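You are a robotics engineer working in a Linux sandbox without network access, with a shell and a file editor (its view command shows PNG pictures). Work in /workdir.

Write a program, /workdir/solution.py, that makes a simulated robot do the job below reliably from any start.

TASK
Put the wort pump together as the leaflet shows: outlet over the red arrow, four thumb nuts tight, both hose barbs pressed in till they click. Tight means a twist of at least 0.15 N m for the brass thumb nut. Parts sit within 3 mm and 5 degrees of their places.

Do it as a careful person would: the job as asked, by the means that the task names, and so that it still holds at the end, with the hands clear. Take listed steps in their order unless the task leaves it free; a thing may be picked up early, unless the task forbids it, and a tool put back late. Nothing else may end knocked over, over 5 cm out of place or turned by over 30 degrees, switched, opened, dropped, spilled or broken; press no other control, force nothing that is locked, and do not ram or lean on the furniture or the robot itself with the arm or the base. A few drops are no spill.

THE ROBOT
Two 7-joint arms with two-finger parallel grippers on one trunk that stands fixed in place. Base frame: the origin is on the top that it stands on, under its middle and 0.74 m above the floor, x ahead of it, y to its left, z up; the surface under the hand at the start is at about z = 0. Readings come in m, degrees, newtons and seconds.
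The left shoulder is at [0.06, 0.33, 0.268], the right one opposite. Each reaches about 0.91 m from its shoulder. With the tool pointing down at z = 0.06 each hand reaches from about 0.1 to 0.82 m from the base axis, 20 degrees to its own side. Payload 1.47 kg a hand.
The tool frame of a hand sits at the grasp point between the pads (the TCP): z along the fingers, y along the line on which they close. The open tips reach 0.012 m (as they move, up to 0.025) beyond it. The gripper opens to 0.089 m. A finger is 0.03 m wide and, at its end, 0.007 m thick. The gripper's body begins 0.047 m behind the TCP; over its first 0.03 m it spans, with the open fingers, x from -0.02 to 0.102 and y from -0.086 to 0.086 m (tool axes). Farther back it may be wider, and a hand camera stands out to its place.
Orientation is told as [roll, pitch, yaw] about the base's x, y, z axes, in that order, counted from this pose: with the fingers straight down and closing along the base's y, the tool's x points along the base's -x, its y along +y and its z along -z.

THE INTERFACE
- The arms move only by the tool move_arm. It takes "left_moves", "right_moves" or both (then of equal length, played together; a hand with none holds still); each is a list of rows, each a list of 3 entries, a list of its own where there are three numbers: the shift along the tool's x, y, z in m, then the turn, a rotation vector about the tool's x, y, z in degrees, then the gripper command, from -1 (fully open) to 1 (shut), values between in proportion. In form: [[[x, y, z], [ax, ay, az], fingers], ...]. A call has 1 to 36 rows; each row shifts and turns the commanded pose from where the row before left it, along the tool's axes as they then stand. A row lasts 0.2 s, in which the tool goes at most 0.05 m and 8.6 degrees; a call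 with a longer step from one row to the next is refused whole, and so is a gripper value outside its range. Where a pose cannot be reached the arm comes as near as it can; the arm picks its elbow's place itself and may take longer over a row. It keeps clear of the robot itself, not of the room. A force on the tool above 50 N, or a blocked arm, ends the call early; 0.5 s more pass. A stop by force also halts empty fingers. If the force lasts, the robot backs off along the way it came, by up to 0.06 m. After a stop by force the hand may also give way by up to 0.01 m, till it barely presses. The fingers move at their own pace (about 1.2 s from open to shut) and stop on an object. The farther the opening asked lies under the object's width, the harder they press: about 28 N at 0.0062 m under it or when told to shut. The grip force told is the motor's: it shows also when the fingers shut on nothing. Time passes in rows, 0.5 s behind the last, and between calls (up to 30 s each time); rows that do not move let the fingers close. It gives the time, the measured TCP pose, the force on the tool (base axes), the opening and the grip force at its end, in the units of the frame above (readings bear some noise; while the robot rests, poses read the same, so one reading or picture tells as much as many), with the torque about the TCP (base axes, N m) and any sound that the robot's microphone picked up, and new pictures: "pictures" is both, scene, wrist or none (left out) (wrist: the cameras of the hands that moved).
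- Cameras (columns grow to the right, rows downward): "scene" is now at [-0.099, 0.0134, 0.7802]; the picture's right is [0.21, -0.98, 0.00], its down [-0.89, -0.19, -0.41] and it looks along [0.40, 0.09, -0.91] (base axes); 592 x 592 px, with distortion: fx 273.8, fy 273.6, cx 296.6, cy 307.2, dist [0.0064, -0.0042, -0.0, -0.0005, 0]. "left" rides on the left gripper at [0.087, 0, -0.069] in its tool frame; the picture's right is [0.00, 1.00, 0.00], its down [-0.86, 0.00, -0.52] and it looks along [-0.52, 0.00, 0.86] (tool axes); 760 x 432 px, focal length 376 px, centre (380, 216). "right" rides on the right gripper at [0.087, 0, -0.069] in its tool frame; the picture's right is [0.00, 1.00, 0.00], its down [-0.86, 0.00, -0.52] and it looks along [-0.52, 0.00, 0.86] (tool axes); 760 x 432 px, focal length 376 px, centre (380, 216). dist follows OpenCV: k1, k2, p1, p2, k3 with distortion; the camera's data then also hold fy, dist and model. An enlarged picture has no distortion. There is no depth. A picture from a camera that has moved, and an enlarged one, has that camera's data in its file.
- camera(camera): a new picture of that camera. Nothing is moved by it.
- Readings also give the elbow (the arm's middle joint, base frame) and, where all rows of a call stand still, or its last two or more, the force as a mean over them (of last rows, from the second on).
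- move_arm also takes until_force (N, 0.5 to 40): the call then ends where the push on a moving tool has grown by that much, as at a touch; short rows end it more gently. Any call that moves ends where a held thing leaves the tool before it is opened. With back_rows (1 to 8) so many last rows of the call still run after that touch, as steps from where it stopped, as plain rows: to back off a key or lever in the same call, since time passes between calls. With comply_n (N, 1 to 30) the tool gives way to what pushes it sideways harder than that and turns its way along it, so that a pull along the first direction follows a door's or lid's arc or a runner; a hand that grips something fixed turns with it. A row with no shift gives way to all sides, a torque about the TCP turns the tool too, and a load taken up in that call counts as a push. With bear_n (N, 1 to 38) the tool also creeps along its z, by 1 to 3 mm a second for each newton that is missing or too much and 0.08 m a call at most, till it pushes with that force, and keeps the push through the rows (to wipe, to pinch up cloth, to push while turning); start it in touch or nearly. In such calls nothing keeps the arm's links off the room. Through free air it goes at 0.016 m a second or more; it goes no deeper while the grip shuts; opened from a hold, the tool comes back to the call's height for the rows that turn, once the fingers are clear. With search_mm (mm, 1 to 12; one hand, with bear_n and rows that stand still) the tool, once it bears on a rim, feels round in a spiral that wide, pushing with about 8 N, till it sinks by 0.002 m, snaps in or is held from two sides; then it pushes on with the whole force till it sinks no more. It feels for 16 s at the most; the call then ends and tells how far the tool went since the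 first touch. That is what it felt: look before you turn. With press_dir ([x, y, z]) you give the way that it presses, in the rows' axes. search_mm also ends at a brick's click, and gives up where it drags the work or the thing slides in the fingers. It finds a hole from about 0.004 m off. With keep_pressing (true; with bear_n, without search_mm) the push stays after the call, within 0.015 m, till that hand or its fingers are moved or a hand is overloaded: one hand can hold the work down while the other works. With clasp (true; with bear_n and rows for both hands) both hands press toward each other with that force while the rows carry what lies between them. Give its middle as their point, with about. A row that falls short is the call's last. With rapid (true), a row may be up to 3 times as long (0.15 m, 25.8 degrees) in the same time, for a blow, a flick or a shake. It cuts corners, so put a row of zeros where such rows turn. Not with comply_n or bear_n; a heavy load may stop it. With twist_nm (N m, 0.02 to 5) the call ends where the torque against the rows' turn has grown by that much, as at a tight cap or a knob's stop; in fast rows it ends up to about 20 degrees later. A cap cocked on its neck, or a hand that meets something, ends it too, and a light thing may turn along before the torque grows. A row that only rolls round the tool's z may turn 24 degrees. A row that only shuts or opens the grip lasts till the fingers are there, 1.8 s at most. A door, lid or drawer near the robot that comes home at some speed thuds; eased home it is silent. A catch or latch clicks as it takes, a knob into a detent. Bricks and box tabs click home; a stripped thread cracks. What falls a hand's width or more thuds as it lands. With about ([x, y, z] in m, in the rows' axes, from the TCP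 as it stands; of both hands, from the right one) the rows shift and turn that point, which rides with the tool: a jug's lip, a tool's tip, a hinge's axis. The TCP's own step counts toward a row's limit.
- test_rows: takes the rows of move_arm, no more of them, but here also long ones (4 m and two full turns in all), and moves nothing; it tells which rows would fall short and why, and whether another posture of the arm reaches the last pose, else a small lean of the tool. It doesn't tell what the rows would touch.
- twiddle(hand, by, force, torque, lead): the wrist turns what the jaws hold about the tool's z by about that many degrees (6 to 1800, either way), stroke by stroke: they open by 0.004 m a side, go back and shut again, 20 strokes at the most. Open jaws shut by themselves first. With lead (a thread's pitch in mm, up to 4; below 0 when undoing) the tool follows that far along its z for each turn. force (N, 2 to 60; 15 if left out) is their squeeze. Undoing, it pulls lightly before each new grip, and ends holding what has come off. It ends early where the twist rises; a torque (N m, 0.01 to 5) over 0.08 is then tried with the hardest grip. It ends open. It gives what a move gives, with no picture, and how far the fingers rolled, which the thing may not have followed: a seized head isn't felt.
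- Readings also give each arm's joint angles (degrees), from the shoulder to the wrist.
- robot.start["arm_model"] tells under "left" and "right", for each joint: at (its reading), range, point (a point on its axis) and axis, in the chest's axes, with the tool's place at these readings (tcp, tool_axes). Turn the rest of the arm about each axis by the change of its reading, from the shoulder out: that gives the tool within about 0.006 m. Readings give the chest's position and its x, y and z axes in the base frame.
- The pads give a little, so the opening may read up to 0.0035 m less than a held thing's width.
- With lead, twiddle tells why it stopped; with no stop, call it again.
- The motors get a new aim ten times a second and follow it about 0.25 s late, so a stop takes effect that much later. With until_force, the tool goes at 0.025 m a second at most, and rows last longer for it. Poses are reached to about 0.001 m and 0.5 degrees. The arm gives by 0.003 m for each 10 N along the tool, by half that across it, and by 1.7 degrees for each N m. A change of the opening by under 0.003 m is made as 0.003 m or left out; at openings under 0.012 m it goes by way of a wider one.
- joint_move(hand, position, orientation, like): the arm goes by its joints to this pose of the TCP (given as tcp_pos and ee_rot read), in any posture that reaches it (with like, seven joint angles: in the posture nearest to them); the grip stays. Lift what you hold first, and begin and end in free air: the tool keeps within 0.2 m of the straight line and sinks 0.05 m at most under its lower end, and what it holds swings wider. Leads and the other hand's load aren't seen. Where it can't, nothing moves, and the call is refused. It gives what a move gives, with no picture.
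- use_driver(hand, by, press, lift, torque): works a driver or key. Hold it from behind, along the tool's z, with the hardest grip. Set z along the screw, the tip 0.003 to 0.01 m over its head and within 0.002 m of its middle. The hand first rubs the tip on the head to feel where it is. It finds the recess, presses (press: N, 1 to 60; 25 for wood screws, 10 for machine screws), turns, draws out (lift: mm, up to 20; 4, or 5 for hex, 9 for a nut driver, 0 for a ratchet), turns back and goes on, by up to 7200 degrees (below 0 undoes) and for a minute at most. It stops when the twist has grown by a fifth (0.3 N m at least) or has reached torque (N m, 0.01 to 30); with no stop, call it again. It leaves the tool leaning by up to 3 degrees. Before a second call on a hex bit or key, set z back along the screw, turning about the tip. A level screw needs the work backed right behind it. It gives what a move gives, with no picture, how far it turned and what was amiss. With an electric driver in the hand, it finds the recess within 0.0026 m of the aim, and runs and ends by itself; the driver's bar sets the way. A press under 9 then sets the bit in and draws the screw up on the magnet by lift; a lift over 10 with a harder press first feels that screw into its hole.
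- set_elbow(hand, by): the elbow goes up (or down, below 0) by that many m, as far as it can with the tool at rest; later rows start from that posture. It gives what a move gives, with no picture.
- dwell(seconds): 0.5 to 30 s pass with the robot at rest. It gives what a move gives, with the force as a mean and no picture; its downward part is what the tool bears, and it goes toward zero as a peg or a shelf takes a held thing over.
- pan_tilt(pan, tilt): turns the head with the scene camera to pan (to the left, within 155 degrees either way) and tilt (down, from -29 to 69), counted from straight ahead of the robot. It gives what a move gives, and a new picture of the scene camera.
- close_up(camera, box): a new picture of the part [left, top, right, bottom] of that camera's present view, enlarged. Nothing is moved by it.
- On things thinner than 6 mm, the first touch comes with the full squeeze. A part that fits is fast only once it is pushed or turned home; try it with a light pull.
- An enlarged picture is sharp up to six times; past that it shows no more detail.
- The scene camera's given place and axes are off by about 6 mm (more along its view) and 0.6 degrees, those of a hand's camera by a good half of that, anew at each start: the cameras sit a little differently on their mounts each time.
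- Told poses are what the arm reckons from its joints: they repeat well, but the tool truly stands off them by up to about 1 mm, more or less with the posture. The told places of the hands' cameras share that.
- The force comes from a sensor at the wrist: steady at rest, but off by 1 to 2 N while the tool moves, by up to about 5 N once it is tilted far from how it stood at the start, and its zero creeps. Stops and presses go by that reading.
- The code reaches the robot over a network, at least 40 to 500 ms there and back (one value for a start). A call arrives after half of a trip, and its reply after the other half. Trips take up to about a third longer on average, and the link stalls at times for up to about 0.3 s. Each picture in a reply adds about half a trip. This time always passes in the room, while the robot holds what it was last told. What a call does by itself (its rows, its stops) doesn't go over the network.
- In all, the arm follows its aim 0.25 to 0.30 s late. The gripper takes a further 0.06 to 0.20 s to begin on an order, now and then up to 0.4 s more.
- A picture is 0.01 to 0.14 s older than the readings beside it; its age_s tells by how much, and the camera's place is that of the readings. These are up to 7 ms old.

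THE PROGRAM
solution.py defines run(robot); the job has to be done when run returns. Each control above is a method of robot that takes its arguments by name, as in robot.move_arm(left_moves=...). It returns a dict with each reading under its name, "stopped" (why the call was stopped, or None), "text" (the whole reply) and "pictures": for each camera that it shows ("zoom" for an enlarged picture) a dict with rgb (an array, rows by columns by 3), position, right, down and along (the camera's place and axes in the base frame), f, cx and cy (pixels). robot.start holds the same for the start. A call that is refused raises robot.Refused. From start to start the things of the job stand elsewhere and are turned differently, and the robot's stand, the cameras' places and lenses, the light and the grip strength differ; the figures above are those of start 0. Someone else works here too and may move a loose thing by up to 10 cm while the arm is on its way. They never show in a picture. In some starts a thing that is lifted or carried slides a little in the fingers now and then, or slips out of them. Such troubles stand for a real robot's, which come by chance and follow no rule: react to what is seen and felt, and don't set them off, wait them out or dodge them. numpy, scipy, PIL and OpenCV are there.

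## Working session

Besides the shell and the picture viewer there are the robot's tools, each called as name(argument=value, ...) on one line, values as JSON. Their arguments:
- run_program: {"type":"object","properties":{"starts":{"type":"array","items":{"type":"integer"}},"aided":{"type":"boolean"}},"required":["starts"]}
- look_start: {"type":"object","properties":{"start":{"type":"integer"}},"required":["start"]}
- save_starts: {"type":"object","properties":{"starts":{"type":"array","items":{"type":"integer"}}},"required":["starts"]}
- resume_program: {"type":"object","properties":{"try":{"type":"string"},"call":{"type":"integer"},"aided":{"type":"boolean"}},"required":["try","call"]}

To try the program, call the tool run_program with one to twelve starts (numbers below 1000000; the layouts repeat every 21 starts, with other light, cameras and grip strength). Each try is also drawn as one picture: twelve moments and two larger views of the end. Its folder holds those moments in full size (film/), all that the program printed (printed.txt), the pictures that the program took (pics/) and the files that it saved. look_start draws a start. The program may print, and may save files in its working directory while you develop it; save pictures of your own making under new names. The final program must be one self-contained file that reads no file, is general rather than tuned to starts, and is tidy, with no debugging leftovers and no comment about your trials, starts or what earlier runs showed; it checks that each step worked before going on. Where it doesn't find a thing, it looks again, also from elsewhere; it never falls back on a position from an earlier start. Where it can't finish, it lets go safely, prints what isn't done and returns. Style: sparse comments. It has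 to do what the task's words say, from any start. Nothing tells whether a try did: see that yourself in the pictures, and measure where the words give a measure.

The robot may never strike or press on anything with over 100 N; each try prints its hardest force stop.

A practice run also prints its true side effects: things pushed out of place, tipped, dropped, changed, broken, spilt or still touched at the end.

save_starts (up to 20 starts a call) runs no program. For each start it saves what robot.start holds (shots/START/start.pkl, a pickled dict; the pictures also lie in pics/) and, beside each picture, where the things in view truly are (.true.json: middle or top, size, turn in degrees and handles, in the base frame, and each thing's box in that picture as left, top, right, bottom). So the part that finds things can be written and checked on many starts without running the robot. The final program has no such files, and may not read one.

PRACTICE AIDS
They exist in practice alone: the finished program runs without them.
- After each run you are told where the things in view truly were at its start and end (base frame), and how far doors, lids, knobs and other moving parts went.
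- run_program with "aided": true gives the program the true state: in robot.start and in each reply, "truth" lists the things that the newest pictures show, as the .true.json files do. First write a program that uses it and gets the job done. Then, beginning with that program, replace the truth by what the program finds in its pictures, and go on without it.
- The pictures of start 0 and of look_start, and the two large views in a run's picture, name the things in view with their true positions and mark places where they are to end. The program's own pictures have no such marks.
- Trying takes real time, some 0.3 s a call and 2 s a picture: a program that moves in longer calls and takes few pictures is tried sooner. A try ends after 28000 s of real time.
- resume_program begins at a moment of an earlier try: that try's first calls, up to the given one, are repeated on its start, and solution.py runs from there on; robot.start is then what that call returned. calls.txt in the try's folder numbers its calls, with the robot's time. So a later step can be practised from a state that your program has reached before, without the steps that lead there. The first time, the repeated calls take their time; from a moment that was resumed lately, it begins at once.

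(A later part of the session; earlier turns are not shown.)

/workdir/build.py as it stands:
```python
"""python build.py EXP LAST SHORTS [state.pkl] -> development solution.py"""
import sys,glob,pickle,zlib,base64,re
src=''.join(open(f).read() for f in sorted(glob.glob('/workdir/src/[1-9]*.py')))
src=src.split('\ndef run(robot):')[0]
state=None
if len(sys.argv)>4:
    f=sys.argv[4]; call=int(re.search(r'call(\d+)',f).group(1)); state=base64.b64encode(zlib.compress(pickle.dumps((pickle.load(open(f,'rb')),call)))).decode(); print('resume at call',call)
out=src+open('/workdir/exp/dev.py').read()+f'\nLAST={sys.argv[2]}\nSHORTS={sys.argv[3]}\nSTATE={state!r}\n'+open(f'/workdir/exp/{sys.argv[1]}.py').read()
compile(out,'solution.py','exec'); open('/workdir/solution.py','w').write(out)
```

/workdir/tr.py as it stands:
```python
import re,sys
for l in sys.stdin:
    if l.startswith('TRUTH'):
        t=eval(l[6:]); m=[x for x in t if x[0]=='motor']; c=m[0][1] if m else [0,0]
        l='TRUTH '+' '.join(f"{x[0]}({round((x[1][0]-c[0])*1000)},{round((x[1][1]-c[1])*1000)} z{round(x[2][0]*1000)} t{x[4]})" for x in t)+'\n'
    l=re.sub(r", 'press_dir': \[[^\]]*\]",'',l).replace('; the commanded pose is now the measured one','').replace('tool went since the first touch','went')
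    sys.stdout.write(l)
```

```bash
cd /workdir; python build.py e7 17 '[11,12,13,14]'; cat src/60_world.py
```

```text
# ---------------------------------------------------------------- what lies where

LABEL = np.array([(x, y, 0.008) for x in np.linspace(0.048, 0.07, 8) for y in np.linspace(-0.02, 0.02, 12)])


def level(T, z=0.0):
    return frame(yawed(heading(T[:3, 0])), (T[0, 3], T[1, 3], z))


class World(Rig):
    """Keeps track of the parts."""

    def __init__(self, robot):
        super().__init__(robot)
        self.motor = self.board = None
        self.arrow_seen = self.stale = False
        self.barren = []
        self.doubt = 0.03

    @property
    def fitted(self):
        return [part for part in self.parts if part.seat is not None and part is not self.motor]

    def wanted(self, kind):
        return COUNTS[kind] - sum(part.kind == kind for part in self.fitted)

    def loose(self, kind):
        return sorted((p for p in self.parts if p.kind == kind and p.seat is None), key=lambda p: -p.score)

    def around(self, part, margin=0.0):
        return [solid for other in self.parts if other is not part for solid in other.solids(margin)]

    def move_motor(self, T):
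        for part in [self.motor] + self.fitted:
            part.T = T @ part.seat

    def note(self, view, hand=None):
        """Take in the loose parts that a view shows, and forget those that it shows to be gone."""
        known = [self.motor, self.board] + self.fitted
        seen = detect(view, [kind for kind in COUNTS if self.wanted(kind)], self.bench, known, self.fallen)
        view = view.behind(s for p in known for s in p.solids(0.003))
        for part in seen:
            part.score *= 1.3 if hand else 1
            part.doubtful = part.kind in self.fallen
        for old in [p for p in self.parts if p not in known]:
            twin = min(seen, key=lambda p: np.linalg.norm(p.middle - old.middle), default=None)
            same = twin and twin.kind == old.kind
            near = max(0.025, 0.7 * max(2 * old.shape.radius, old.shape.height)) if same else 0.014
            if twin and np.linalg.norm(twin.middle - old.middle) < near:
                seen.remove(twin)
                if old.located or twin.score < (0.6 if hand else 1) * old.score:
                    continue
                if same and abs(twin.tilt - old.tilt) > 20:
                    twin.T = shifted(old.T, (twin.middle - old.middle) * (1, 1, 0))
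                old.kind, old.shape, old.T, old.score = twin.kind, twin.shape, twin.T, twin.score
            elif (hand and view.contains(view.project(old.middle), 40) and view.outline(old.shape, old.T)[3] > 0.9
                  and align(view, old.shape, old.T, 0.012)[0] < LOOKS[old.kind][2] and not old.located):
                self.miss(old)
        self.parts += seen
        for kind in COUNTS:
            ranked = self.loose(kind)
            self.parts = [p for p in self.parts if p not in ranked[self.wanted(kind):]
                          or p.located or p.score > 0.7 * ranked[0].score]
        self.unseen &= ~view.shows(self.spots, 25)
        return view

    # ---- with the head's camera

    def find_large(self, whole, kind):
        pixels = [p for mask in colour_masks(whole)[LOOKS[kind][0]] for p in blobs_of(whole, mask, 0.05)]
        for spot in [s for s in whole.hit(np.reshape(pixels, (-1, 2)), 0.03) if on_bench(self.bench, s)][:3]:
            found = detect(self.look_from_head(whole, spot, 0.42), [kind], self.bench)
            if found:
                return found[0]
        return None

    def overview(self, swivel=0):
        """Fold the arms away and take a picture of the bench with the head's camera."""
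        for hand in self.hands:
            self.park(hand)
        pan = heading(apply(self.bench, (-0.45, 0, 0)) - self.robot.start["pictures"]["scene"]["position"])
        return View(self.call("pan_tilt", pan=pan + swivel, tilt=60)["pictures"]["scene"], self.head_mount)

    def scan(self, whole):
        return [self.note(self.look_from_head(whole, apply(self.bench, (x, y, 0)), 0.5))
                for x in (-0.22, -0.62) for y in (0.36, 0, -0.36)]

    def survey(self):
        """Find the room, the motor and the board, set the cameras right by them, and then find the parts."""
        self.parts, self.clutter, self.head_mount, self.arrow_seen = [], 0.15, np.eye(4), False
        self.map_room(View(self.robot.start["pictures"]["scene"]), 0.015)
        whole = self.overview(self.random.uniform(-15, 15) if self.variety else 0)
        self.map_room(whole, 0.015)
        self.motor, self.board = self.find_large(whole, "motor"), self.find_large(whole, "board")
        if not (self.motor and self.board):
            raise Setback("the motor or the parts board is not to be seen")
        self.motor.seat, self.parts, self.clutter = np.eye(4), [self.motor, self.board], 0.06
        seen = self.landmarks()
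        self.calibrate(min(self.hands, key=lambda hand: self.random.normal(0, self.variety)
                           + abs(np.linalg.norm(hand.arm.base - self.motor.T[:3, 3]) - 0.42)))
        self.calibrate_head(whole, seen if self.measure_board() else seen[:1])
        whole = self.overview()
        self.map_room(whole, 0.0)
        self.find_board(whole)
        grid = np.mgrid[-BENCH[0] + 0.02:-0.02:0.025, -BENCH[1] / 2 + 0.02:BENCH[1] / 2:0.025, 0.012:1]
        spots = apply(self.bench, grid.reshape(3, -1).T)
        room = gap_to_solids(spots[:, None], np.zeros(1), self.room + CAMERA_MAST + self.motor.solids())
        self.spots = spots[(room > 0.005) & np.all([np.linalg.norm(spots - h.arm.base, axis=1) > 0.07
                                                    for h in self.hands], 0)]
        self.spots[self.board.solids()[0].distance(self.spots) < 0, 2] += BOARD_TOP
        self.unseen = np.ones(len(self.spots), bool)
        self.scan(whole)
        self.clutter, self.stale = 0.025, False

    def landmarks(self):
        return np.array([apply(self.motor.T, (0, 0, 0.06)), apply(self.board.T, (0, 0, BOARD_TOP))])

    def calibrate_head(self, whole, seen):
        """Find how the head's camera sits on its mount, from where it saw the landmarks."""
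        spread = np.array([0.006, 0.006, 0.01, 0.6, 0.6, 0.6])

        def misses(x):
            truly = apply(inverse(whole.T @ nudged(np.eye(4), x * spread)), self.landmarks()[:len(seen)])
            pixels = whole.centre + whole.f * truly[:, :2] / truly[:, 2:]
            return np.r_[2 * (pixels - whole.project(seen)).ravel(), x]

        x = least_squares(misses, np.zeros(6)).x
        dbg("head", (seen - self.landmarks()[:len(seen)]).round(3).tolist(), x.round(1), misses(x)[:-6].round(1))
        self.head_mount = nudged(np.eye(4), x * spread)

    def find_board(self, whole):
        board = self.find_large(whole, "board")
        dbg("board again", board and (board.middle - self.board.middle).round(3))
        if board and np.linalg.norm(board.middle - self.board.middle) > 0.008:
            self.parts = [p for p in self.parts
                          if p is self.board or self.board.solids()[0].distance(p.middle * (1, 1, 0)) > 0]
            self.board.T = board.T

    def resurvey(self):
        """Look over the bench again, since something is not where it was."""
        whole = self.overview(self.random.uniform(-8, 8))
        view, stack = self.look_from_head(whole, self.motor.middle, 0.42), Stack(self.fitted)
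        match, T = max((align(view, stack, level(self.motor.T) @ frame(yawed(yaw)), 0.13)
                        for yaw in range(-42, 43, 6)), key=lambda trial: trial[0])
        T = fit(view, stack, T, yaw_spread(self.motor.shape, T), reach=0.004)[1]
        dbg("resurvey", round(match, 2), (T - self.motor.T)[:3, 3].round(3), round(angle_between(T, self.motor.T), 1))
        if match > 0.25 and (np.linalg.norm((T - self.motor.T)[:3, 3]) > 0.012 or angle_between(T, self.motor.T) > 4):
            self.move_motor(T)
        self.find_board(whole)
        self.stale, self.doubt = False, 0.03
        return self.scan(whole)

    # ---- with the hands' cameras

    def calibrate(self, hand):
        """Find how the hand's camera sits on its mount, from views of the motor from several sides."""
        target, stack = apply(self.motor.T, (0, 0, 0.075)), Stack(self.fitted)
        hand.mount, hand.calibrated = np.eye(4), False
        viewpoints = self.viewpoints(hand, target, 0.25, (0, 30), self.motor.halo())
        if len(viewpoints[0]) < 4:
            raise Setback(f"the {hand.name} camera cannot look at the motor")
        views = self.views_around(hand, target, 0.21, viewpoints, 4)
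        guesses = [self.match_pump(view, 0.04) for view in views]
        base = level(np.mean(guesses, 0))

        def motor(x):
            return nudged(base, x[6:])

        def place(x):
            return [v.T @ inverse(nudged(np.eye(4), x[:6])) @ inverse(v.T) @ motor(x) for v in views]

        spread = np.array([0.004] * 3 + [0.4] * 3 + [0.01, 0.01, 0.0004, 0.05, 0.05, 2])
        corners = box((-0.05, -0.05, 0.01), (0.05, 0.05, 0.11)).corners()
        start = least_squares(lambda x: np.r_[np.concatenate(
            [(apply(T, corners) - apply(G, corners)).ravel() / 0.001 for T, G in zip(place(x * spread), guesses)]), x],
            np.zeros(12)).x * spread
        x, share = adjust(stack, views, place, spread, (4, 3, 2.5, 2, 2), start=start)
        dbg("calibrated", hand.name, round(share, 2), (x[:6] * [1000, 1000, 1000, 1, 1, 1]).round(2), motor(x)[:3, 3].round(4))
        if share < 0.35:
            raise Setback(f"the {hand.name} camera's views of the motor do not agree")
        hand.mount = nudged(np.eye(4), x[:6])
        self.move_motor(motor(x))
        if not self.arrow_seen:
            self.find_arrow(views, place(x))
        hand.calibrated = True

    def find_arrow(self, views, frames):
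        """Turn the motor's frame so that its x points to the red label."""
        red = np.zeros(2)
        for view, T in zip(views, frames):
            mask = colour_masks(view)["red"][0]
            for side in (0, 1):
                pixels = view.project(apply(T, LABEL @ yawed(180 * side)))
                u, v = np.round(pixels[view.contains(pixels)]).astype(int).T
                red[side] += mask[v, u].sum()
        if red.max() < 15 + 4 * red.min():
            raise Setback("the red arrow is not to be seen")
        self.arrow_seen = True
        self.move_motor(self.motor.T @ frame(yawed(180 * np.argmax(red))))

    def match_pump(self, view, reach):
        """The motor's frame as this view shows it."""
        stack = Stack(self.fitted)
        match, T = align(view, stack, level(self.motor.T), reach)
        share, T = fit(view, stack, T, (0.003, 0.003, 0.002, 0.25, 0.25, 1.5), reach=0.002)
        dbg("pump", round(match, 2), round(share, 2), ((T - self.motor.T)[:3, 3] * 1000).round(1), round(angle_between(T, self.motor.T), 2))
        keep(view, stack, T, "pump")
        if share < (0.3 if match > 0.2 else 0.45):
            self.stale = True
            raise Setback("the pump is not where it was")
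        return T

    def face(self, target, distance, leans, points):
        """Aim the better placed hand's camera at a target, so that most of the points show. Gives that hand."""
        options = [(merit + 0.6 * hand.calibrated, hand, q) for hand in self.hands
                   for merit, q, _ in zip(*self.viewpoints(hand, target, distance, leans, points))]
        if not options:
            return None
        _, hand, q = max(options, key=lambda option: option[0])
        self.travel(hand, q)
        return hand

    def measure_board(self):
        """Find the board closely, and tell whether that worked."""
        board = self.board
        hand = self.face(board.middle, 0.3, (15, 30), board.halo())
        if hand:
            view = self.look(hand).behind(self.motor.solids())
            share, T = fit(view, board.shape, align(view, board.shape, board.T, 0.045)[1],
                           yaw_spread(board.shape, board.T), reach=0.006)
            dbg("board", hand.name, round(share, 2), T[:3, 3].round(4))
            keep(view, board.shape, T, "board")
            if share > 0.3:
                board.T = T
        return hand and share > 0.3

    def inspect(self, target):
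        """Look at the bench around a point."""
        near = self.spots[np.linalg.norm((self.spots - target)[:, :2], axis=1) < 0.12]
        unseen = self.spots[self.unseen & (np.linalg.norm((self.spots - target)[:, :2], axis=1) < 0.12)]
        hand = self.face(target, 0.3, (0, 15, 30, 50), np.vstack([[target] * 20, near[::4], unseen]))
        return [self.note(self.look(hand), hand)] if hand else []

    def circle(self, part, distance, span, count):
        """Enlarged pictures of a part from several sides."""
        options = [(hand, self.viewpoints(hand, part.middle, distance, (-15, 0, 15, 50), part.halo()))
                   for hand in self.hands]
        hand, viewpoints = max(options, key=lambda option: len(option[1][0]) * (1 + option[0].calibrated))
        if len(viewpoints[0]) < 2:
            return []
        if not hand.calibrated:
            self.calibrate(hand)
        return self.views_around(hand, part.middle, span, viewpoints, count)

    def locate(self, part):
        """Find how a part lies, however that is; tell whether it is there at all."""
        size = max(2.9 * part.shape.radius, part.shape.height)
        views = [view.behind(self.around(part)) for view in self.circle(part, 0.15 + size / 2, 1.2 * size + 0.05, 3)]
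        T = triangulate(views, part.kind, part.middle) if views else None
        if T is None:
            return False
        part.T, part.score, part.doubtful, part.located = T, 1.2, False, True
        return not any(other.kind == part.kind and np.linalg.norm(other.middle - part.middle) < 0.011
                       for other in self.parts if other is not part)

    # ---- searching

    def settle_doubts(self, kind):
        for part in [part for part in self.loose(kind) if part.doubtful]:
            if not self.locate(part) and (part.score < 0.6 or self.variety < 0.12):
                self.miss(part)
            part.doubtful, part.located = False, True

    def follow_up(self, kind, views, near, count):
        """Look closely at whatever in the views may be a fallen part of this kind, till that many are known."""
        self.settle_doubts(kind)
        places = [place for view in views if kind in self.fallen and self.count(kind) < count
                  for place in traces_of(view, kind, self.bench, self.parts)]
        tries = 0
        for place in sorted(places, key=lambda place: np.linalg.norm(place - near)):
            fresh = all(np.linalg.norm(place - other) > 0.025 for other in self.barren)
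            if fresh and tries < 3 and self.count(kind) < count:
                part, tries = Part(kind, posed(kind, np.eye(3), place)), tries + 1
                dbg("trace", kind, place.round(3))
                if self.locate(part):
                    self.parts.append(part)
                else:
                    self.barren.append(place)

    def search(self, kind):
        """Look for a part of this kind that has gone astray, and on till at least one loose one is known."""
        self.settle_doubts(kind)
        near, count = self.astray.get(kind, (self.motor.middle, 0))
        looks = [lambda: self.inspect(near * (1, 1, 0) + 0.012 * UP), self.resurvey,
                 lambda: self.circle(self.motor, 0.25, 0.24, 3)]
        for look in looks:
            if self.count(kind) < count:
                self.follow_up(kind, look(), near, count)
        self.astray.pop(kind, None)
        while self.unseen.any() and not self.loose(kind):
            spots = self.spots[self.unseen]
            crowd = (np.linalg.norm(spots[:, None] - spots, axis=2) < 0.08).sum(1)
            target = spots[np.argmax(0.005 * crowd * (not count) - np.linalg.norm(spots - near, axis=1))]
            dbg("inspect", kind, target.round(2), self.unseen.sum())
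            self.unseen &= np.linalg.norm(self.spots - target, axis=1) > 0.04
            self.follow_up(kind, self.inspect(target), near, self.count(kind) + 1)
        if not self.loose(kind):
            self.unseen, self.barren = np.linalg.norm(self.spots - near, axis=1) < 0.4 + 4 * self.variety, []
            self.fallen.add(kind)
            self.astray[kind] = near, self.count(kind) + 1
            raise Setback(f"no {kind} is to be seen")
```

```bash
cd /workdir; cat src/70_plan.py src/80_handle.py
```

```text
# ---------------------------------------------------------------- choosing a grasp

# kind: width where it is gripped, height of the finger tips on it, least and most height from which it is let go
GRIPS = {
    "housing": (0.058, 0.030, 0.0, 0.0),
    "shaft": (0.008, 0.040, 0.005, 0.006),
    "washer": (0.022, 0.0003, 0.0, 0.038),
    "impeller": (0.040, 0.0095, 0.0, 0.03),
    "seal": (0.0087, 0.0022, 0.0, 0.0055),
    "sleeve": (0.014, 0.004, 0.0, 0.018),
    "cover": (0.024, 0.011, 0.0, 0.0),
    "nut": (0.0224, 0.005, 0.0, 0.001),
    "red barb": (0.022, 0.0135, 0.0, 0.005),
    "blue barb": (0.022, 0.0135, 0.0, 0.005),
}
PAD = 0.015
SEAL_WALL, SHAFT_TIP, STUD_TIP = 0.0246, 0.117, 0.131
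PICK_BACK, SEAT_RISE = 0.05, 0.075
PICK_PLAY, SEAT_PLAY = 0.010, 0.005
NUT_OPEN, NUT_TIPS = 0.031, 0.127
NIP_OPEN, NIP_TIPS = 0.02, 0.1128


@dataclass
class Hold:
    """How a part sits in the jaws: its frame in the tool's."""
    T: np.ndarray
    width: float
    cost: float = 0.0
    failures: int = 0

    @property
    def lean(self):
        return float(np.degrees(np.arccos(np.clip(-self.T[2, 2], -1, 1))))


@dataclass
class Way:
    """A way for a hand to come down on a part, or with one."""
    hand: Hand
    hold: Hold
    tool: np.ndarray
    postures: np.ndarray
    merit: float
    drop: float = 0.0


def tool_over(yaw, lean, width, beside, height):
    """A tool frame whose pads have their lowest corner at this height and this far beside the z axis."""
    R, side = tool_axes(yaw, lean), 1 if lean >= 0 else -1
    return frame(R, yawed(yaw) @ (side * beside, 0, height) - R @ (-side * PAD, 0, tip_reach(width)))


def upright_holds(part):
    """Holds from the part's top, with the finger tips as low as its thin rim needs and the ground allows."""
    width, tips = GRIPS[part.kind][:2]
    thin = part.kind in ("washer", "impeller")
    on_pedestal = part.kind == "washer" and abs(part.T[2, 3] - LOOKS["washer"][3]) < 0.002
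    ground = -0.005 if on_pedestal else 0.0003 if part.kind == "washer" else 0.0018
    yaws = {"housing": (0, 15, -15, 180, 165, 195), "cover": (0, 22, 45, 68)}.get(part.kind, (0,))
    leaning = [(lean, max(PAD - 0.0004 * abs(lean), 0.004) * np.cos(np.radians(lean)), 0.012 * abs(lean))
               for lean in (0, 12, -12, 25, 40, 55, 70)]
    for lean, beside, cost in leaning + [(0, PAD + side, 0.35) for side in (0.009, -0.009) if width < 0.03]:
        beside = min(beside, 0.006) if thin and lean else beside
        corner = tips - thin * beside * np.tan(np.radians(abs(lean)))
        cost += 150 * max(ground - corner, 0) * (part.kind == "washer")
        for yaw in yaws:
            tool = tool_over(yaw, lean, width, beside, max(corner, ground))
            if part.kind != "seal":
                yield Hold(inverse(tool), width, cost)
            elif cost == 0:
                yield from (Hold(inverse(shifted(tool, (0, side, 0))), width) for side in (SEAL_WALL, -SEAL_WALL))


def lying_holds(part):
    """Holds across a part that lies on its side, and from end to end."""
    width, tips = GRIPS[part.kind][:2]
    radius, length = LOOKS[part.kind][4], part.shape.height
    rest = frame(ON_SIDE, radius * UP)
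    for yaw, lean, cost in [(0, a, 0.008 * abs(a - 55)) for a in (55, 45, 65, 30, 15, 0, -12)] + [
            (180, a, 0.46 + 0.02 * abs(a)) for a in (0, -12, 15, 30, 50)]:
        slope = np.radians(abs(lean) + 0.01)
        gentle = min(2 * PAD * np.cos(slope), (radius - 0.002) / np.tan(slope))
        toward_foot = gentle if (yaw == 0) == (lean >= 0) else (radius - 0.002) * np.tan(slope)
        for slide in (0, 0.004, -0.01):
            tool = shifted(tool_over(yaw, lean, width, 0, 0.002), (tips + slide + toward_foot, 0, 0))
            yield Hold(inverse(tool) @ rest, width, cost + 30 * abs(slide))
    for yaw in (90, -90):
        for lean, beside in [(a, PAD - 0.00028 * abs(a)) for a in (0, -12, 15, 30, 50)] + [(0, 0.004), (0, 0.026)]:
            tool = shifted(tool_over(yaw, lean, length, beside, 0.002), (length / 2, 0, 0))
            yield Hold(inverse(tool) @ rest, length, 0.8 + 0.2 * (beside != PAD))


def slanting_holds(part):
    """Holds across a round part, from whatever side of it is up."""
    width, tips = GRIPS[part.kind][:2]
    grip = UP * (part.shape.height / 2 if part.kind == "shaft" else tips + 0.005)
    for lean in [a for a in range(-165, 181, 15) if abs(abs(a) - part.tilt) < 62]:
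        R = tool_axes(0, lean)
        for beside in (0, 0.009, -0.009):
            tool = frame(R, grip - R @ (beside, 0, tip_reach(width) - 0.005))
            yield Hold(inverse(tool), width, 0.6 + 0.004 * abs(abs(lean) - part.tilt) + 10 * abs(beside))


def holds_on(part):
    if part.tilt < 20 or part.kind in ("housing", "cover", "seal", "washer"):
        return list(upright_holds(part))
    if abs(part.tilt - 90) < 8 and LOOKS[part.kind][4]:
        return list(lying_holds(part))
    return list(slanting_holds(part)) + list(upright_holds(part)) * (part.tilt < 90)


def spins(kind, T):
    """Frames in which a part looks and rests just as in this one, for jaws that close about level."""
    shape = SHAPES[kind]
    slanted = abs(T[2, 2]) < 0.85 and not shape.symmetry
    frames = [T @ frame(yawed(a)) for a in range(0, 360, 180 if slanted else shape.symmetry or 15)]
    return frames + [F @ frame(turn((1, 0, 0), 180), UP * shape.height) for F in frames if slanted and kind in REVERSIBLE]


class Planner(World):
    def lift_for(self, part, hold):
        """How far a part has to rise to come free."""
        if part.bottom > 0.05:
            return max(STUD_TIP + 0.004 - part.bottom, 0.018)
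        if part.tilt < 20 and part.kind == "shaft":
            return 0.03
        return 0.006 if part.tilt < 20 and hold.lean > 30 else 0.018

    def ways_to_take(self, hand, part, hold):
        """Ways to take the part with this hold, the best first."""
        tools, lift = np.array([T @ inverse(hold.T) for T in spins(part.kind, part.T)]), self.lift_for(part, hold)
        balls = hand_balls(hold.width + PICK_PLAY, hold.width)
        merits, postures = self.reach(hand, tools, balls, lift, PICK_BACK, part)
        way_out = part.middle + lift * UP - PICK_BACK * np.array([0, 0.4, 0.7, 1])[:, None] * tools[:, None, :3, 2]
        room = gap_to_solids(way_out.reshape(-1, 1, 3), np.array([part.shape.radius]), self.around(part)).reshape(-1, 4)
        merits -= 0.6 * (room.min(1) < np.minimum(room[:, 0], 0) - 0.001) + 9 * (tools[:, 2, 2] > -0.2)
        return [Way(hand, hold, tools[k], postures[k], merits[k] - hold.cost)
                for k in np.argsort(-merits) if merits[k] > -5]

    def takes(self, part):
        """Each hand's best few ways to take a part, whatever is to become of it."""
        best = []
        for hand in self.hands:
            ways = [way for hold in holds_on(part) for way in self.ways_to_take(hand, part, hold)[:1]]
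            best += sorted(ways, key=lambda way: -way.merit)[:3 if part.tilt < 100 else None]
        return best

    def ways_to_put(self, hand, kind, hold, place, least, most):
        """Ways to bring a part with this hold as near above a place as the fingers can go, within these heights."""
        balls = hand_balls(hold.width + SEAT_PLAY, hold.width)
        tools = np.array([shifted(T @ inverse(hold.T), least * UP) for T in spins(kind, place)])
        drops, solids = np.full(len(tools), least), self.solids() + [TABLE]
        while True:
            lacking = 0.0008 - gap_to_solids(placed_balls(tools, balls), balls[:, 3], solids)
            rise = np.minimum(np.maximum(lacking, 0.0005) * (lacking > 0), most - drops)
            if rise.max() < 1e-6:
                break
            tools[:, 2, 3] += rise
            drops += rise
        merits, postures = self.reach(hand, tools, balls, SEAT_RISE - drops.min())
        merits -= 25 * (drops - drops.min())
        return [Way(hand, hold, tools[k], postures[k], merits[k], drops[k])
                for k in np.argsort(-merits) if np.isfinite(merits[k])]

    def ways_to_seat(self, hand, kind, hold, seat):
        width, _, least, most = GRIPS[kind]
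        if hold.width != width or hold.lean > 95:
            return []
        most = min(most, SHAFT_TIP - 0.0015 - seat[2, 3]) if kind == "washer" else most
        return self.ways_to_put(hand, kind, hold, self.motor.T @ seat, least, most)

    def direct_plan(self, part, seat, known):
        """The best way to take a part so that the same hand can seat it; known keeps the ways to seat it."""
        best = None
        for hold in sorted(holds_on(part), key=lambda hold: hold.cost):
            for hand in self.hands if best is None or best.merit < 1.7 - hold.cost else []:
                key = hand.name, hold.T.round(4).tobytes()
                ways = self.ways_to_take(hand, part, hold) if known.get(key, True) else []
                if ways and key not in known:
                    with self.without(part):
                        known[key] = self.ways_to_seat(hand, part.kind, hold, seat)
                if ways and known[key]:
                    ways[0].merit += known[key][0].merit - 0.15 * (not hand.calibrated)
                    best = ways[0] if best is None or ways[0].merit > best.merit else best
        return best

    def free_spots(self, part):
        """Places on the bench with room for the part, well apart, the handiest for both arms first."""
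        spots = self.spots[~self.unseen] * (1, 1, 0)
        room = gap_to_solids(spots[:, None] + 0.01 * UP, np.zeros(1), self.solids())
        reaches = np.array([np.linalg.norm(spots - hand.arm.base, axis=1) for hand in self.hands])
        inner = np.abs(apply(inverse(self.bench), spots)[:, :2] + (BENCH[0] / 2, 0)) < np.array(BENCH) / 2 - 0.08
        merit = (3 * np.minimum(room, 0.08) - np.abs(reaches - 0.45).max(0)
                 - 0.5 * np.linalg.norm(spots - self.motor.T[:3, 3], axis=1))
        chosen = []
        for k in np.argsort(-merit):
            if (len(chosen) < 12 and inner[k].all() and room[k] > 1.8 * part.shape.radius + 0.02
                    and all(np.linalg.norm(spots[k] - spot) > 0.07 for spot in chosen)):
                chosen.append(spots[k])
        return chosen

    def layovers(self, part, spot):
        """Frames in which the part can be set down on a spot. One that is upside down is laid on its side first."""
        R, yaws = np.eye(3), part.shape.symmetry
        if part.kind == "shaft" or "barb" in part.kind or part.tilt > 75 and part.kind in ("nut", "sleeve"):
            R, yaws = ON_SIDE, 360
        elif part.kind == "impeller" and part.tilt > 100:
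            R, yaws = turn((0, 1, 0), 70), 360
        middle = spot - UP * Part(part.kind, posed(part.kind, R, np.zeros(3))).bottom
        return [posed(part.kind, yawed(yaw) @ R, middle) for yaw in range(0, max(yaws, 1), 45)]

    def relay_plan(self, part, seat, known):
        """A way to take a part, and a place to set it down from which it can be seated."""
        takes, best = self.takes(part), None
        with self.without(part):
            for tried, spot in enumerate(self.free_spots(part) if takes else []):
                for place in self.layovers(part, spot):
                    puts = [(way.merit + put.merit, way) for way in takes
                            for put in self.ways_to_put(way.hand, part.kind, way.hold, place, 0.0, 0.006)[:1]]
                    onward = self.direct_plan(Part(part.kind, place), seat, known) if puts else None
                    if onward:
                        merit, way = max(puts, key=lambda put: put[0])
                        if best is None or merit + onward.merit > best[0]:
                            best = merit + onward.merit, way, place
                if best and tried:
                    break
        return best and best[1:]

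    def clearing_plan(self, part):
        """A loose part that keeps the hands from this one, and a way to take it."""
        others = [other for other in self.parts if other.seat is None and other not in (part, self.board)]
        for other in sorted(others, key=lambda other: np.linalg.norm(other.middle - part.middle))[:3]:
            with self.without(other):
                freed = self.takes(part)
            ways = self.takes(other) if freed else []
            if ways:
                return other, max(ways, key=lambda way: way.merit)
        return None

    def ways_from_above(self, hand, point, balls):
        """Ways to bring the upright tool down to a point."""
        tools = [frame(tool_axes(yaw), point) for yaw in range(0, 360, 15)]
        merits, postures = self.reach(hand, tools, balls, SEAT_RISE)
        return [Way(hand, None, tools[k], postures[k], merits[k] - 0.3 * (not hand.calibrated))
                for k in np.flatnonzero(np.isfinite(merits))]

    def screwing_plan(self, nut):
        """The way to a nut from which the hand can roll farthest, with the postures of that roll, 12 degrees apart."""
        balls = hand_balls(NUT_OPEN, GRIPS["nut"][0])
        balls[:3, 3] += 0.008
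        point = apply(self.motor.T, (*nut.seat[:2, 3], NUT_TIPS + tip_reach(GRIPS["nut"][0])))
        options, solids = [], self.solids() + [TABLE]
        for hand in self.hands:
            ways = self.ways_from_above(hand, point, balls)
            sweep, free = [np.array([way.postures[1] for way in ways])], []
            for roll in range(12, 265, 12) if ways else ():
                q, reached = hand.arm.solve(np.array([way.tool for way in ways]) @ frame(yawed(roll)), sweep[-1])
                links, fingers, slack = self.leeway(hand, q, balls, solids)
                sweep.append(q)
                free.append(reached & (links > 0.015) & (fingers > 0) & (slack > 10))
            for k, way in enumerate(ways):
                steps = np.cumprod(np.array(free)[:, k]).sum() // 2 * 2
                way.postures = np.vstack([way.postures[0], np.array(sweep)[:steps + 1, k]])
                options += [(way.merit + 0.06 * steps, way, 12 * steps)] * int(steps >= 4)
        if not options:
            raise Setback("no room to turn the nut")
        return max(options, key=lambda option: option[0])[1:]

    def nipping_plan(self, lean):
        """The way to the shaft's tip on which the jaws close along its lean."""
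        point = apply(self.motor.T, (0, 0, NIP_TIPS + tip_reach(GRIPS["shaft"][0])))
        ways = [way for hand in self.hands for way in self.ways_from_above(hand, point, hand_balls(NIP_OPEN, 0.008))]
        if not ways:
            raise Setback("no way to the shaft's tip")
        return max(ways, key=lambda way: way.merit + abs(way.tool[:3, 1] @ unit(lean)))

    def pressing_plan(self, barb):
        point = apply(barb.T, (0, 0, barb.shape.height + 0.005 + tip_reach(0)))
        ways = [way for hand in self.hands for way in self.ways_from_above(hand, point, hand_balls(0))]
        if not ways:
            raise Setback(f"no way to press on the {barb.kind}")
        return max(ways, key=lambda way: way.merit)


# ---------------------------------------------------------------- taking and placing

def nearest_turn(kind, place, hold, tool):
    """The tool frame nearest to this one that puts the held part in its place."""
    now = inverse(place) @ tool @ hold.T
    yaw = np.degrees(np.arctan2(now[1, 0] - now[0, 1], now[0, 0] + now[1, 1]))
    symmetry = SHAPES[kind].symmetry
    yaw = symmetry * round(yaw / symmetry) if symmetry else yaw
    return place @ frame(yawed(yaw)) @ inverse(hold.T)


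def likeliest_shift(shift, ray, radius):
    """One picture tells depth poorly: put a seen shift, along its line of sight, where it is likeliest."""
    depth = shift @ ray
    across = shift - depth * ray
    slid = np.linalg.norm(across) > 0.0013
    weights = np.array([1, 1, 0.04 if slid else 1]) / 0.0007 ** 2
    trust = (radius / 2e-5) ** 2
    depth = (trust * depth - weights @ (across * ray)) / (trust + weights @ ray ** 2)
    return (across + depth * ray) * (1 if slid else 0.6)


class Handler(Planner):
    def measure(self, hand, part):
        """Find a loose part closely, in an enlarged picture."""
        shape = part.shape
        view = self.look(hand, part.middle, 1.3 * max(2.9 * shape.radius, shape.height) + 0.016).behind(self.around(part))
        match, T = align(view, shape, part.T, 0.008)
        if shape.symmetry == 360:
            mask = colour_masks(view)[LOOKS[part.kind][0]][0]
            trials = [align(view, shape, T @ frame(yawed(yaw)), 0.003) for yaw in range(0, 360, 90)]
            match, T = max(trials, key=lambda trial: trial[0] * overlap(view, Part(part.kind, trial[1]), mask) ** 2)
        share, T = fit(view, shape, T, yaw_spread(shape, T), reach=0.002)
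        dbg("measure", part.kind, round(match, 2), round(share, 2), T[:3, 3].round(4), round(heading(T[:3, 0]), 1))
        keep(view, shape, T, "measure")
        if share < 0.35:
            part.score, part.doubtful = 0.5 * part.score, True
            raise Setback(f"the {part.kind} does not look as it should")
        part.T, part.located = T, True

    def take(self, part, way):
        hand, hold = way.hand, way.hold
        self.travel(hand, way.postures[0], way.postures[1:])
        self.note(self.look(hand), hand)
        if part not in self.parts or np.linalg.norm(part.middle - apply(way.tool @ hold.T, part.shape.middle)) > 0.03:
            raise Setback(f"the {part.kind} is no longer there")
        self.line(hand, opening=hold.width + PICK_PLAY)
        self.measure(hand, part)
        ways = [w for w in self.ways_to_take(hand, part, hold) if angle_between(w.tool, way.tool) < 20]
        if not ways:
            raise Setback(f"the {part.kind} lies otherwise than it seemed")
        tool = min(ways, key=lambda w: angle_between(w.tool, way.tool)).tool
        above = shifted(tool, self.lift_for(part, hold) * UP)
        self.line(hand, above @ frame(p=(0, 0, -0.6 * PICK_BACK)))
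        part.doubtful = True
        try:
            self.glide(hand, above, 0.005)
            self.glide(hand, shifted(tool, -0.0008 * UP * (part.kind == "washer")), 0.004, touch=0.002)
            self.grip(hand, part, hold)
            stopped = self.line(hand, above, step=0.006, until_force=14)["stopped"]
            self.check_load(hand)
            if stopped and "force" in stopped:
                hand.load = hand.hold = None
                self.parts.append(part)
                raise Setback(f"the {part.kind} does not come free")
        finally:
            if not hand.load:
                self.line(hand, opening=hold.width + PICK_PLAY)
                self.line(hand, above, step=0.008)
            self.line(hand, above @ frame(p=(0, 0, -PICK_BACK)), step=0.015)
        self.check_load(hand)

    def grip(self, hand, part, hold):
        self.line(hand, opening=0)
        if not self.holds(hand, hold.width):
            self.dead_ends.append(hand.aim)
            raise Setback(f"the jaws did not close on the {part.kind}")
        self.parts.remove(part)
        middle = part.shape.middle
        offset = (apply(inverse(self.pose(hand)), part.middle) - apply(hold.T, middle)) * (1, 0, 1)
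        hand.load, hand.hold = part, Hold(shifted(hold.T, offset), hold.width)

    def measure_load(self, hand):
        """Find how the part sits in the jaws, and tell whether it has moved there."""
        shape, tool, middle = hand.load.shape, self.pose(hand), hand.load.shape.middle
        T, axes = tool @ hand.hold.T, tool[:3, :3]
        view = self.look(hand, apply(T, middle), 1.25 * max(2.9 * shape.radius, shape.height) + 0.014)
        starts = [align(view, shape, nudged(T, np.array([0, 0, 0, 0, tilt, 0]), axes, middle), 0.009, tool[:3, 0])
                  for tilt in (0, 5, -5, 10, -10, 16, -16, 23, -23)]
        spin = 1.5 * bool(shape.symmetry)
        level_share, straight = fit(view, shape, starts[0][1], (0.002, 0.0005, 0.002, 0, 0, spin), axes, 0.002)
        share, tilted = fit(view, shape, max(starts, key=lambda start: start[0])[1],
                            (0.002, 0.0005, 0.002, 0.4, 2.5, spin), axes, 0.002)
        seen = straight if level_share > 0.8 * share else tilted
        shift = apply(seen, middle) - apply(T, middle)
        likeliest = likeliest_shift(shift, unit(apply(seen, middle) - view.eye), shape.radius)
        dbg("in hand", hand.load.kind, round(level_share, 2), round(share, 2), "shift", (axes.T @ shift * 1000).round(1), (axes.T @ likeliest * 1000).round(1), "turn", *[(axes.T @ Rotation.from_matrix(X[:3, :3] @ T[:3, :3].T).as_rotvec(degrees=True)).round(1) for X in (seen, tilted)])
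        keep(view, shape, seen, "load")
        if max(level_share, share) < 0.3:
            self.line(hand)
            self.check_load(hand)
            hand.hold.failures += 1
            raise Setback(f"the {hand.load.kind} does not show in the jaws as it should")
        hand.hold.T = inverse(tool) @ shifted(seen, likeliest - shift)
        return np.linalg.norm(likeliest) > 0.002 or angle_between(seen, T) > 3

    def load_solids(self, hand, margin):
        return Part(hand.load.kind, self.pose(hand) @ hand.hold.T).solids(margin) if hand.load else []

    def pump_in_view(self, hand):
        towards = apply(inverse(self.pose(hand)) @ self.motor.T, (0, 0, 0.11)) - CAMERA_AT
        return unit(towards) @ CAMERA_LOOK > np.cos(np.radians(24))

    def sight_pump(self, hand):
        """Find the pump closely, as this hand reckons places in its present posture."""
        view = self.look(hand, apply(self.motor.T, (0, 0, 0.1)), 0.15).behind(self.load_solids(hand, 0.002))
        self.move_motor(self.match_pump(view, self.doubt))
        self.doubt = 0.012

    def let_go(self, hand, place):
        """Open the jaws a little and rise clear of the part."""
        part, width, hand.load, hand.hold = Part(hand.load.kind, place, 1.0), hand.hold.width, None, None
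        self.line(hand, opening=width + SEAT_PLAY)
        self.rise(hand)
        return part

    def set_down(self, hand, places):
        """Put the held part on the first of these places that the hand can get to."""
        for place in places:
            for way in self.ways_to_put(hand, hand.load.kind, hand.hold, place, 0.0, 0.008)[:1]:
                self.travel(hand, way.postures[0], way.postures[1:])
                self.line(hand, shifted(way.tool, 0.025 * UP), step=0.02)
                self.line(hand, shifted(way.tool, -0.0005 * UP), step=0.0025, until_force=4)
                self.check_load(hand)
                part = self.let_go(hand, place)
                part.doubtful = 20 < part.tilt < 85
                self.fallen.add(part.kind)
                return self.parts.append(part)
        raise Setback(f"no way to set the {hand.load.kind} down")

    def put_aside(self, hand):
        part = hand.load
        self.set_down(hand, [T for spot in self.free_spots(part) for T in self.layovers(part, spot)])
```

run_program(starts=[115,112,105], aided=true)

```text
start 115: the program ran to its end; ended at 1123 s after 615 calls; force stops 0; side effects: none; picture: runs/028_start115/film.png
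truly, at the start (base frame, m): pump motor middle [0.256, 0.083, 0.065], turned -112.0 degrees; pump housing middle [0.626, 0.206, 0.025], turned -149.0 degrees; thrust washer middle [0.12, -0.177, 0.039], turned -135.0 degrees; impeller middle [0.064, 0.101, 0.012], turned -78.0 degrees; thrust washer middle [0.081, -0.138, 0.039], turned -135.0 degrees; housing seal middle [0.177, -0.078, 0.039], turned -135.0 degrees; pump cover middle [0.42, 0.296, 0.014], turned -175.0 degrees; stud sleeve middle [0.545, 0.346, 0.009], turned -48.0 degrees; stud sleeve middle [0.386, -0.018, 0.009], turned 46.0 degrees; stud sleeve middle [0.116, 0.024, 0.009], turned 50.0 degrees; stud sleeve middle [0.344, 0.242, 0.009], turned -42.0 degrees; brass thumb nut middle [0.415, 0.025, 0.008], turned 129.0 degrees; brass thumb nut middle [0.164, 0.17, 0.008], turned 129.0 degrees; brass thumb nut middle [-0.032, -0.14, 0.008], turned 111.0 degrees; brass thumb nut middle [0.082, -0.24, 0.008], turned -92.0 degrees; blue hose barb middle [0.298, -0.094, 0.011], turned -46.0 degrees
truly, at the end (base frame, m): pump motor middle [0.257, 0.082, 0.065], turned -113.0 degrees; pump housing middle [0.251, 0.069, 0.091], turned -113.0 degrees; pump cover middle [0.257, 0.081, 0.126], turned 157.0 degrees; stud sleeve middle [0.275, 0.037, 0.103], turned -23.0 degrees; stud sleeve middle [0.213, 0.064, 0.103], turned 41.0 degrees; brass thumb nut middle [0.275, 0.037, 0.133], turned -173.0 degrees; brass thumb nut middle [0.239, 0.126, 0.133], turned -157.0 degrees; brass thumb nut middle [0.213, 0.063, 0.133], turned -161.0 degrees; brass thumb nut middle [0.082, -0.24, 0.008], turned -92.0 degrees; blue hose barb middle [0.298, -0.094, 0.011], turned -46.0 degrees; red hose barb middle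 [0.045, -0.178, 0.011], turned 109.0 degrees; pump parts board middle [0.17, -0.127, 0.021], turned -135.0 degrees; leaflet middle [0.518, -0.143, 0.133], turned -135.0 degrees
Trying again: the jaws did not close on the sleeve.
Trying again: the sleeve does not go down to its seat.
Trying again: no free way for the right arm.
Trying again: no nut is to be seen.
Trying again: no free way for the left arm.
Trying again: no way to take the nut.
Trying again: no way to take the nut.
Trying again: no way to take the nut.
Trying again: no way to take the nut.
Trying again: no way to take the nut.
ERR at 14

start 112: the program ran to its end; ended at 774 s after 460 calls; force stops 0; side effects: none; picture: runs/028_start112/film.png
truly, at the start (base frame, m): pump motor middle [0.297, 0.105, 0.065], turned -142.0 degrees; pump housing middle [0.441, 0.212, 0.025], turned 169.0 degrees; thrust washer middle [0.085, -0.141, 0.039], turned -135.0 degrees; impeller middle [0.561, 0.252, 0.012], turned -148.0 degrees; thrust washer middle [0.046, -0.103, 0.039], turned -135.0 degrees; housing seal middle [0.141, -0.042, 0.039], turned -135.0 degrees; pump cover middle [0.51, 0.367, 0.014], turned -73.0 degrees; stud sleeve middle [0.203, 0.196, 0.009], turned 145.0 degrees; stud sleeve middle [0.331, 0.343, 0.009], turned 89.0 degrees; brass thumb nut middle [0.413, 0.076, 0.008], turned 127.0 degrees; brass thumb nut middle [0.26, -0.132, 0.008], turned -52.0 degrees; brass thumb nut middle [0.103, 0.241, 0.008], turned 114.0 degrees; brass thumb nut middle [-0.036, -0.115, 0.008], turned 88.0 degrees; blue hose barb middle [0.103, -0.246, 0.011], turned -30.0 degrees; red hose barb middle [0.213, 0.049, 0.011], turned -149.0 degrees; leaflet middle [0.54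, -0.018, 0.133], turned -135.0 degrees
truly, at the end (base frame, m): pump motor middle [0.297, 0.105, 0.065], turned -143.0 degrees; pump housing middle [0.286, 0.097, 0.091], turned -143.0 degrees; ceramic shaft middle [0.298, 0.106, 0.093], turned -114.0 degrees; pump cover middle [0.297, 0.105, 0.126], turned -144.0 degrees; stud sleeve middle [0.304, 0.153, 0.103], turned -64.0 degrees; stud sleeve middle [0.25, 0.112, 0.103], turned -76.0 degrees; brass thumb nut middle [0.291, 0.057, 0.133], turned -169.0 degrees; brass thumb nut middle [0.304, 0.152, 0.133], turned 124.0 degrees; brass thumb nut middle [0.103, 0.241, 0.008], turned 114.0 degrees; brass thumb nut middle [-0.036, -0.115, 0.008], turned 88.0 degrees; blue hose barb middle [0.103, -0.246, 0.011], turned -30.0 degrees; red hose barb middle [0.213, 0.049, 0.011], turned -149.0 degrees; leaflet middle [0.54, -0.018, 0.133], turned -135.0 degrees; pump parts board middle [0.134, -0.092, 0.021], turned -135.0 degrees
Trying again: no way to seat the seal as it is held.
Trying again: the seal has left the right hand.
Trying again: the sleeve is not on its seat.
Trying again: no free way for the right arm.
Trying again: no free way for the right arm.
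Trying again: no free way for the right arm.
Trying again: no free way for the right arm.
Trying again: no free way for the right arm.
Trying again: no free way for the right arm.
Trying again: no free way for the right arm.
Trying again: no free way for the right arm.
ERR at 13

start 105: the program ran to its end; ended at 755 s after 473 calls; force stops 0; side effects: none; picture: runs/028_start105/film.png
truly, at the start (base frame, m): pump motor middle [0.255, 0.157, 0.065], turned 21.0 degrees; pump housing middle [0.437, 0.231, 0.025], turned 52.0 degrees; thrust washer middle [0.12, -0.106, 0.039], turned -135.0 degrees; impeller middle [0.332, 0.41, 0.012], turned -127.0 degrees; thrust washer middle [0.081, -0.067, 0.039], turned -135.0 degrees; housing seal middle [0.177, -0.007, 0.039], turned -135.0 degrees; pump cover middle [0.47, 0.421, 0.014], turned -136.0 degrees; stud sleeve middle [0.513, 0.133, 0.009], turned -30.0 degrees; stud sleeve middle [0.312, 0.335, 0.009], turned 160.0 degrees; stud sleeve middle [0.21, 0.283, 0.009], turned 180.0 degrees; stud sleeve middle [0.654, 0.263, 0.009], turned -67.0 degrees; brass thumb nut middle [0.044, -0.171, 0.008], turned 159.0 degrees; brass thumb nut middle [0.347, 0.034, 0.008], turned 60.0 degrees; brass thumb nut middle [0.157, -0.244, 0.008], turned -118.0 degrees; brass thumb nut middle [-0.061, 0.092, 0.008], turned -137.0 degrees; blue hose barb middle [0.237, -0.164, 0.011], turned -10.0 degrees
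truly, at the end (base frame, m): pump motor middle [0.255, 0.157, 0.065], turned 21.0 degrees; pump housing middle [0.269, 0.162, 0.091], turned 20.0 degrees; housing seal middle [0.256, 0.157, 0.109], turned -131.0 degrees; pump cover middle [0.254, 0.156, 0.126], turned 110.0 degrees; stud sleeve middle [0.299, 0.137, 0.103], turned 89.0 degrees; stud sleeve middle [0.211, 0.177, 0.103], turned 171.0 degrees; stud sleeve middle [0.235, 0.112, 0.103], turned -138.0 degrees; brass thumb nut middle [0.235, 0.113, 0.133], turned -92.0 degrees; brass thumb nut middle [0.275, 0.201, 0.133], turned -155.0 degrees; brass thumb nut middle [0.211, 0.177, 0.133], turned -31.0 degrees; brass thumb nut middle [0.298, 0.137, 0.133], turned 54.0 degrees; blue hose barb middle [0.254, 0.156, 0.152], turned -118.0 degrees; red hose barb middle [0.01, -0.127, 0.011], turned -31.0 degrees; pump parts board middle [0.17, -0.057, 0.021], turned -135.0 degrees; leaflet middle [0.526, -0.078, 0.133], turned -135.0 degrees
Trying again: no camera can look at the pump.
Trying again: no camera can look at the pump.
Trying again: no camera can look at the pump.
Trying again: no camera can look at the pump.
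Trying again: no camera can look at the pump.
Trying again: no camera can look at the pump.
Trying again: no camera can look at the pump.
Trying again: no camera can look at the pump.
ERR at 15
```

```bash
cd /workdir; for s in 115 112 105; do echo == $s; grep -n "=== step\|SETBACK\|^real" runs/028_start$s/out.txt | cut -c1-150 | awk '{printf "%s | ", $0} END{print ""}' | sed 's/=== step//g; s/real/r/g'; done; cat o.sh
```

```text
== 115
37: 0 housing r 80 | 89: 1 shaft r 176 | 120: 2 washer r 237 | 154: 3 impeller r 301 | 188: 4 washer r 363 | 221: 5 seal r 427 | 252: 6 sleeve r 482 | 282: 7 sleeve r 546 | 296:SETBACK the jaws did not close on the sleeve  | 348: 8 sleeve r 706 | 382: 9 sleeve r 792 | 435:SETBACK the sleeve does not go down to its seat  | 476: 10 cover r 1317 | 511: 11 nut r 1401 | 554: 12 nut r 1521 | 598: 13 nut r 1641 | 650: 14 nut r 1780 | 729:SETBACK no free way for the right arm  | 780:SETBACK no nut is to be seen  | 846:SETBACK no free way for the left arm  | 851:SETBACK no way to take the nut  | 852:SETBACK no way to take the nut  | 853:SETBACK no way to take the nut  | 854:SETBACK no way to take the nut  | 855:SETBACK no way to take the nut  | 856:SETBACK no way to take the nut  | 859:    snapshot(g,i); dbg('',i,s.kind,'r',round(_tm.time()-_T0)); g.do(s); tell() | 880:r 2324 cpu 209 | 
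== 112
35: 0 housing r 76 | 71: 1 shaft r 148 | 118: 2 washer r 241 | 152: 3 impeller r 306 | 185: 4 washer r 369 | 221: 5 seal r 450 | 239:SETBACK no way to seat the seal as it is held  | 261:SETBACK the seal has left the right hand  | 303: 6 sleeve r 644 | 341: 7 sleeve r 738 | 374: 8 sleeve r 819 | 424:SETBACK the sleeve is not on its seat  | 458: 9 sleeve r 1096 | 498: 10 cover r 1263 | 537: 11 nut r 1382 | 584: 12 nut r 1511 | 637: 13 nut r 1658 | 639:SETBACK no free way for the right arm  | 641:SETBACK no free way for the right arm  | 644:SETBACK no free way for the right arm  | 646:SETBACK no free way for the right arm  | 648:SETBACK no free way for the right arm  | 650:SETBACK no free way for the right arm  | 652:SETBACK no free way for the right arm  | 654:SETBACK no free way for the right arm  | 656:SETBACK no free way for the right arm  | 659:    snapshot(g,i); dbg('',i,s.kind,'r',round(_tm.time()-_T0)); g.do(s); tell() | 686:r 1761 cpu 155 | 
== 105
39: 0 housing r 90 | 75: 1 shaft r 166 | 107: 2 washer r 231 | 143: 3 impeller r 304 | 192: 4 washer r 391 | 224: 5 seal r 458 | 254: 6 sleeve r 514 | 287: 7 sleeve r 594 | 319: 8 sleeve r 667 | 354: 9 sleeve r 757 | 389: 10 cover r 841 | 427: 11 nut r 923 | 470: 12 nut r 1036 | 517: 13 nut r 1153 | 564: 14 nut r 1298 | 616: 15 blue barb r 1437 | 654:SETBACK no camera can look at the pump  | 655:SETBACK no camera can look at the pump  | 656:SETBACK no camera can look at the pump  | 657:SETBACK no camera can look at the pump  | 658:SETBACK no camera can look at the pump  | 659:SETBACK no camera can look at the pump  | 660:SETBACK no camera can look at the pump  | 661:SETBACK no camera can look at the pump  | 662:SETBACK no camera can look at the pump  | 665:    snapshot(g,i); dbg('',i,s.kind,'r',round(_tm.time()-_T0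)); g.do(s); tell() | 686:r 1550 cpu 58 | 
#!/bin/bash
# o.sh RUN [grep pattern]
sed 's/\(left\|right\) joints allow[^/]*//; s/the force on the tool changed by as much as was asked; the commanded pose now lies on the row.s line, as far along as the tool got/FORCE/' /workdir/runs/$1*/out.txt | python /workdir/tr.py | grep -E "${2:-.}" | cut -c1-${3:-330}
```

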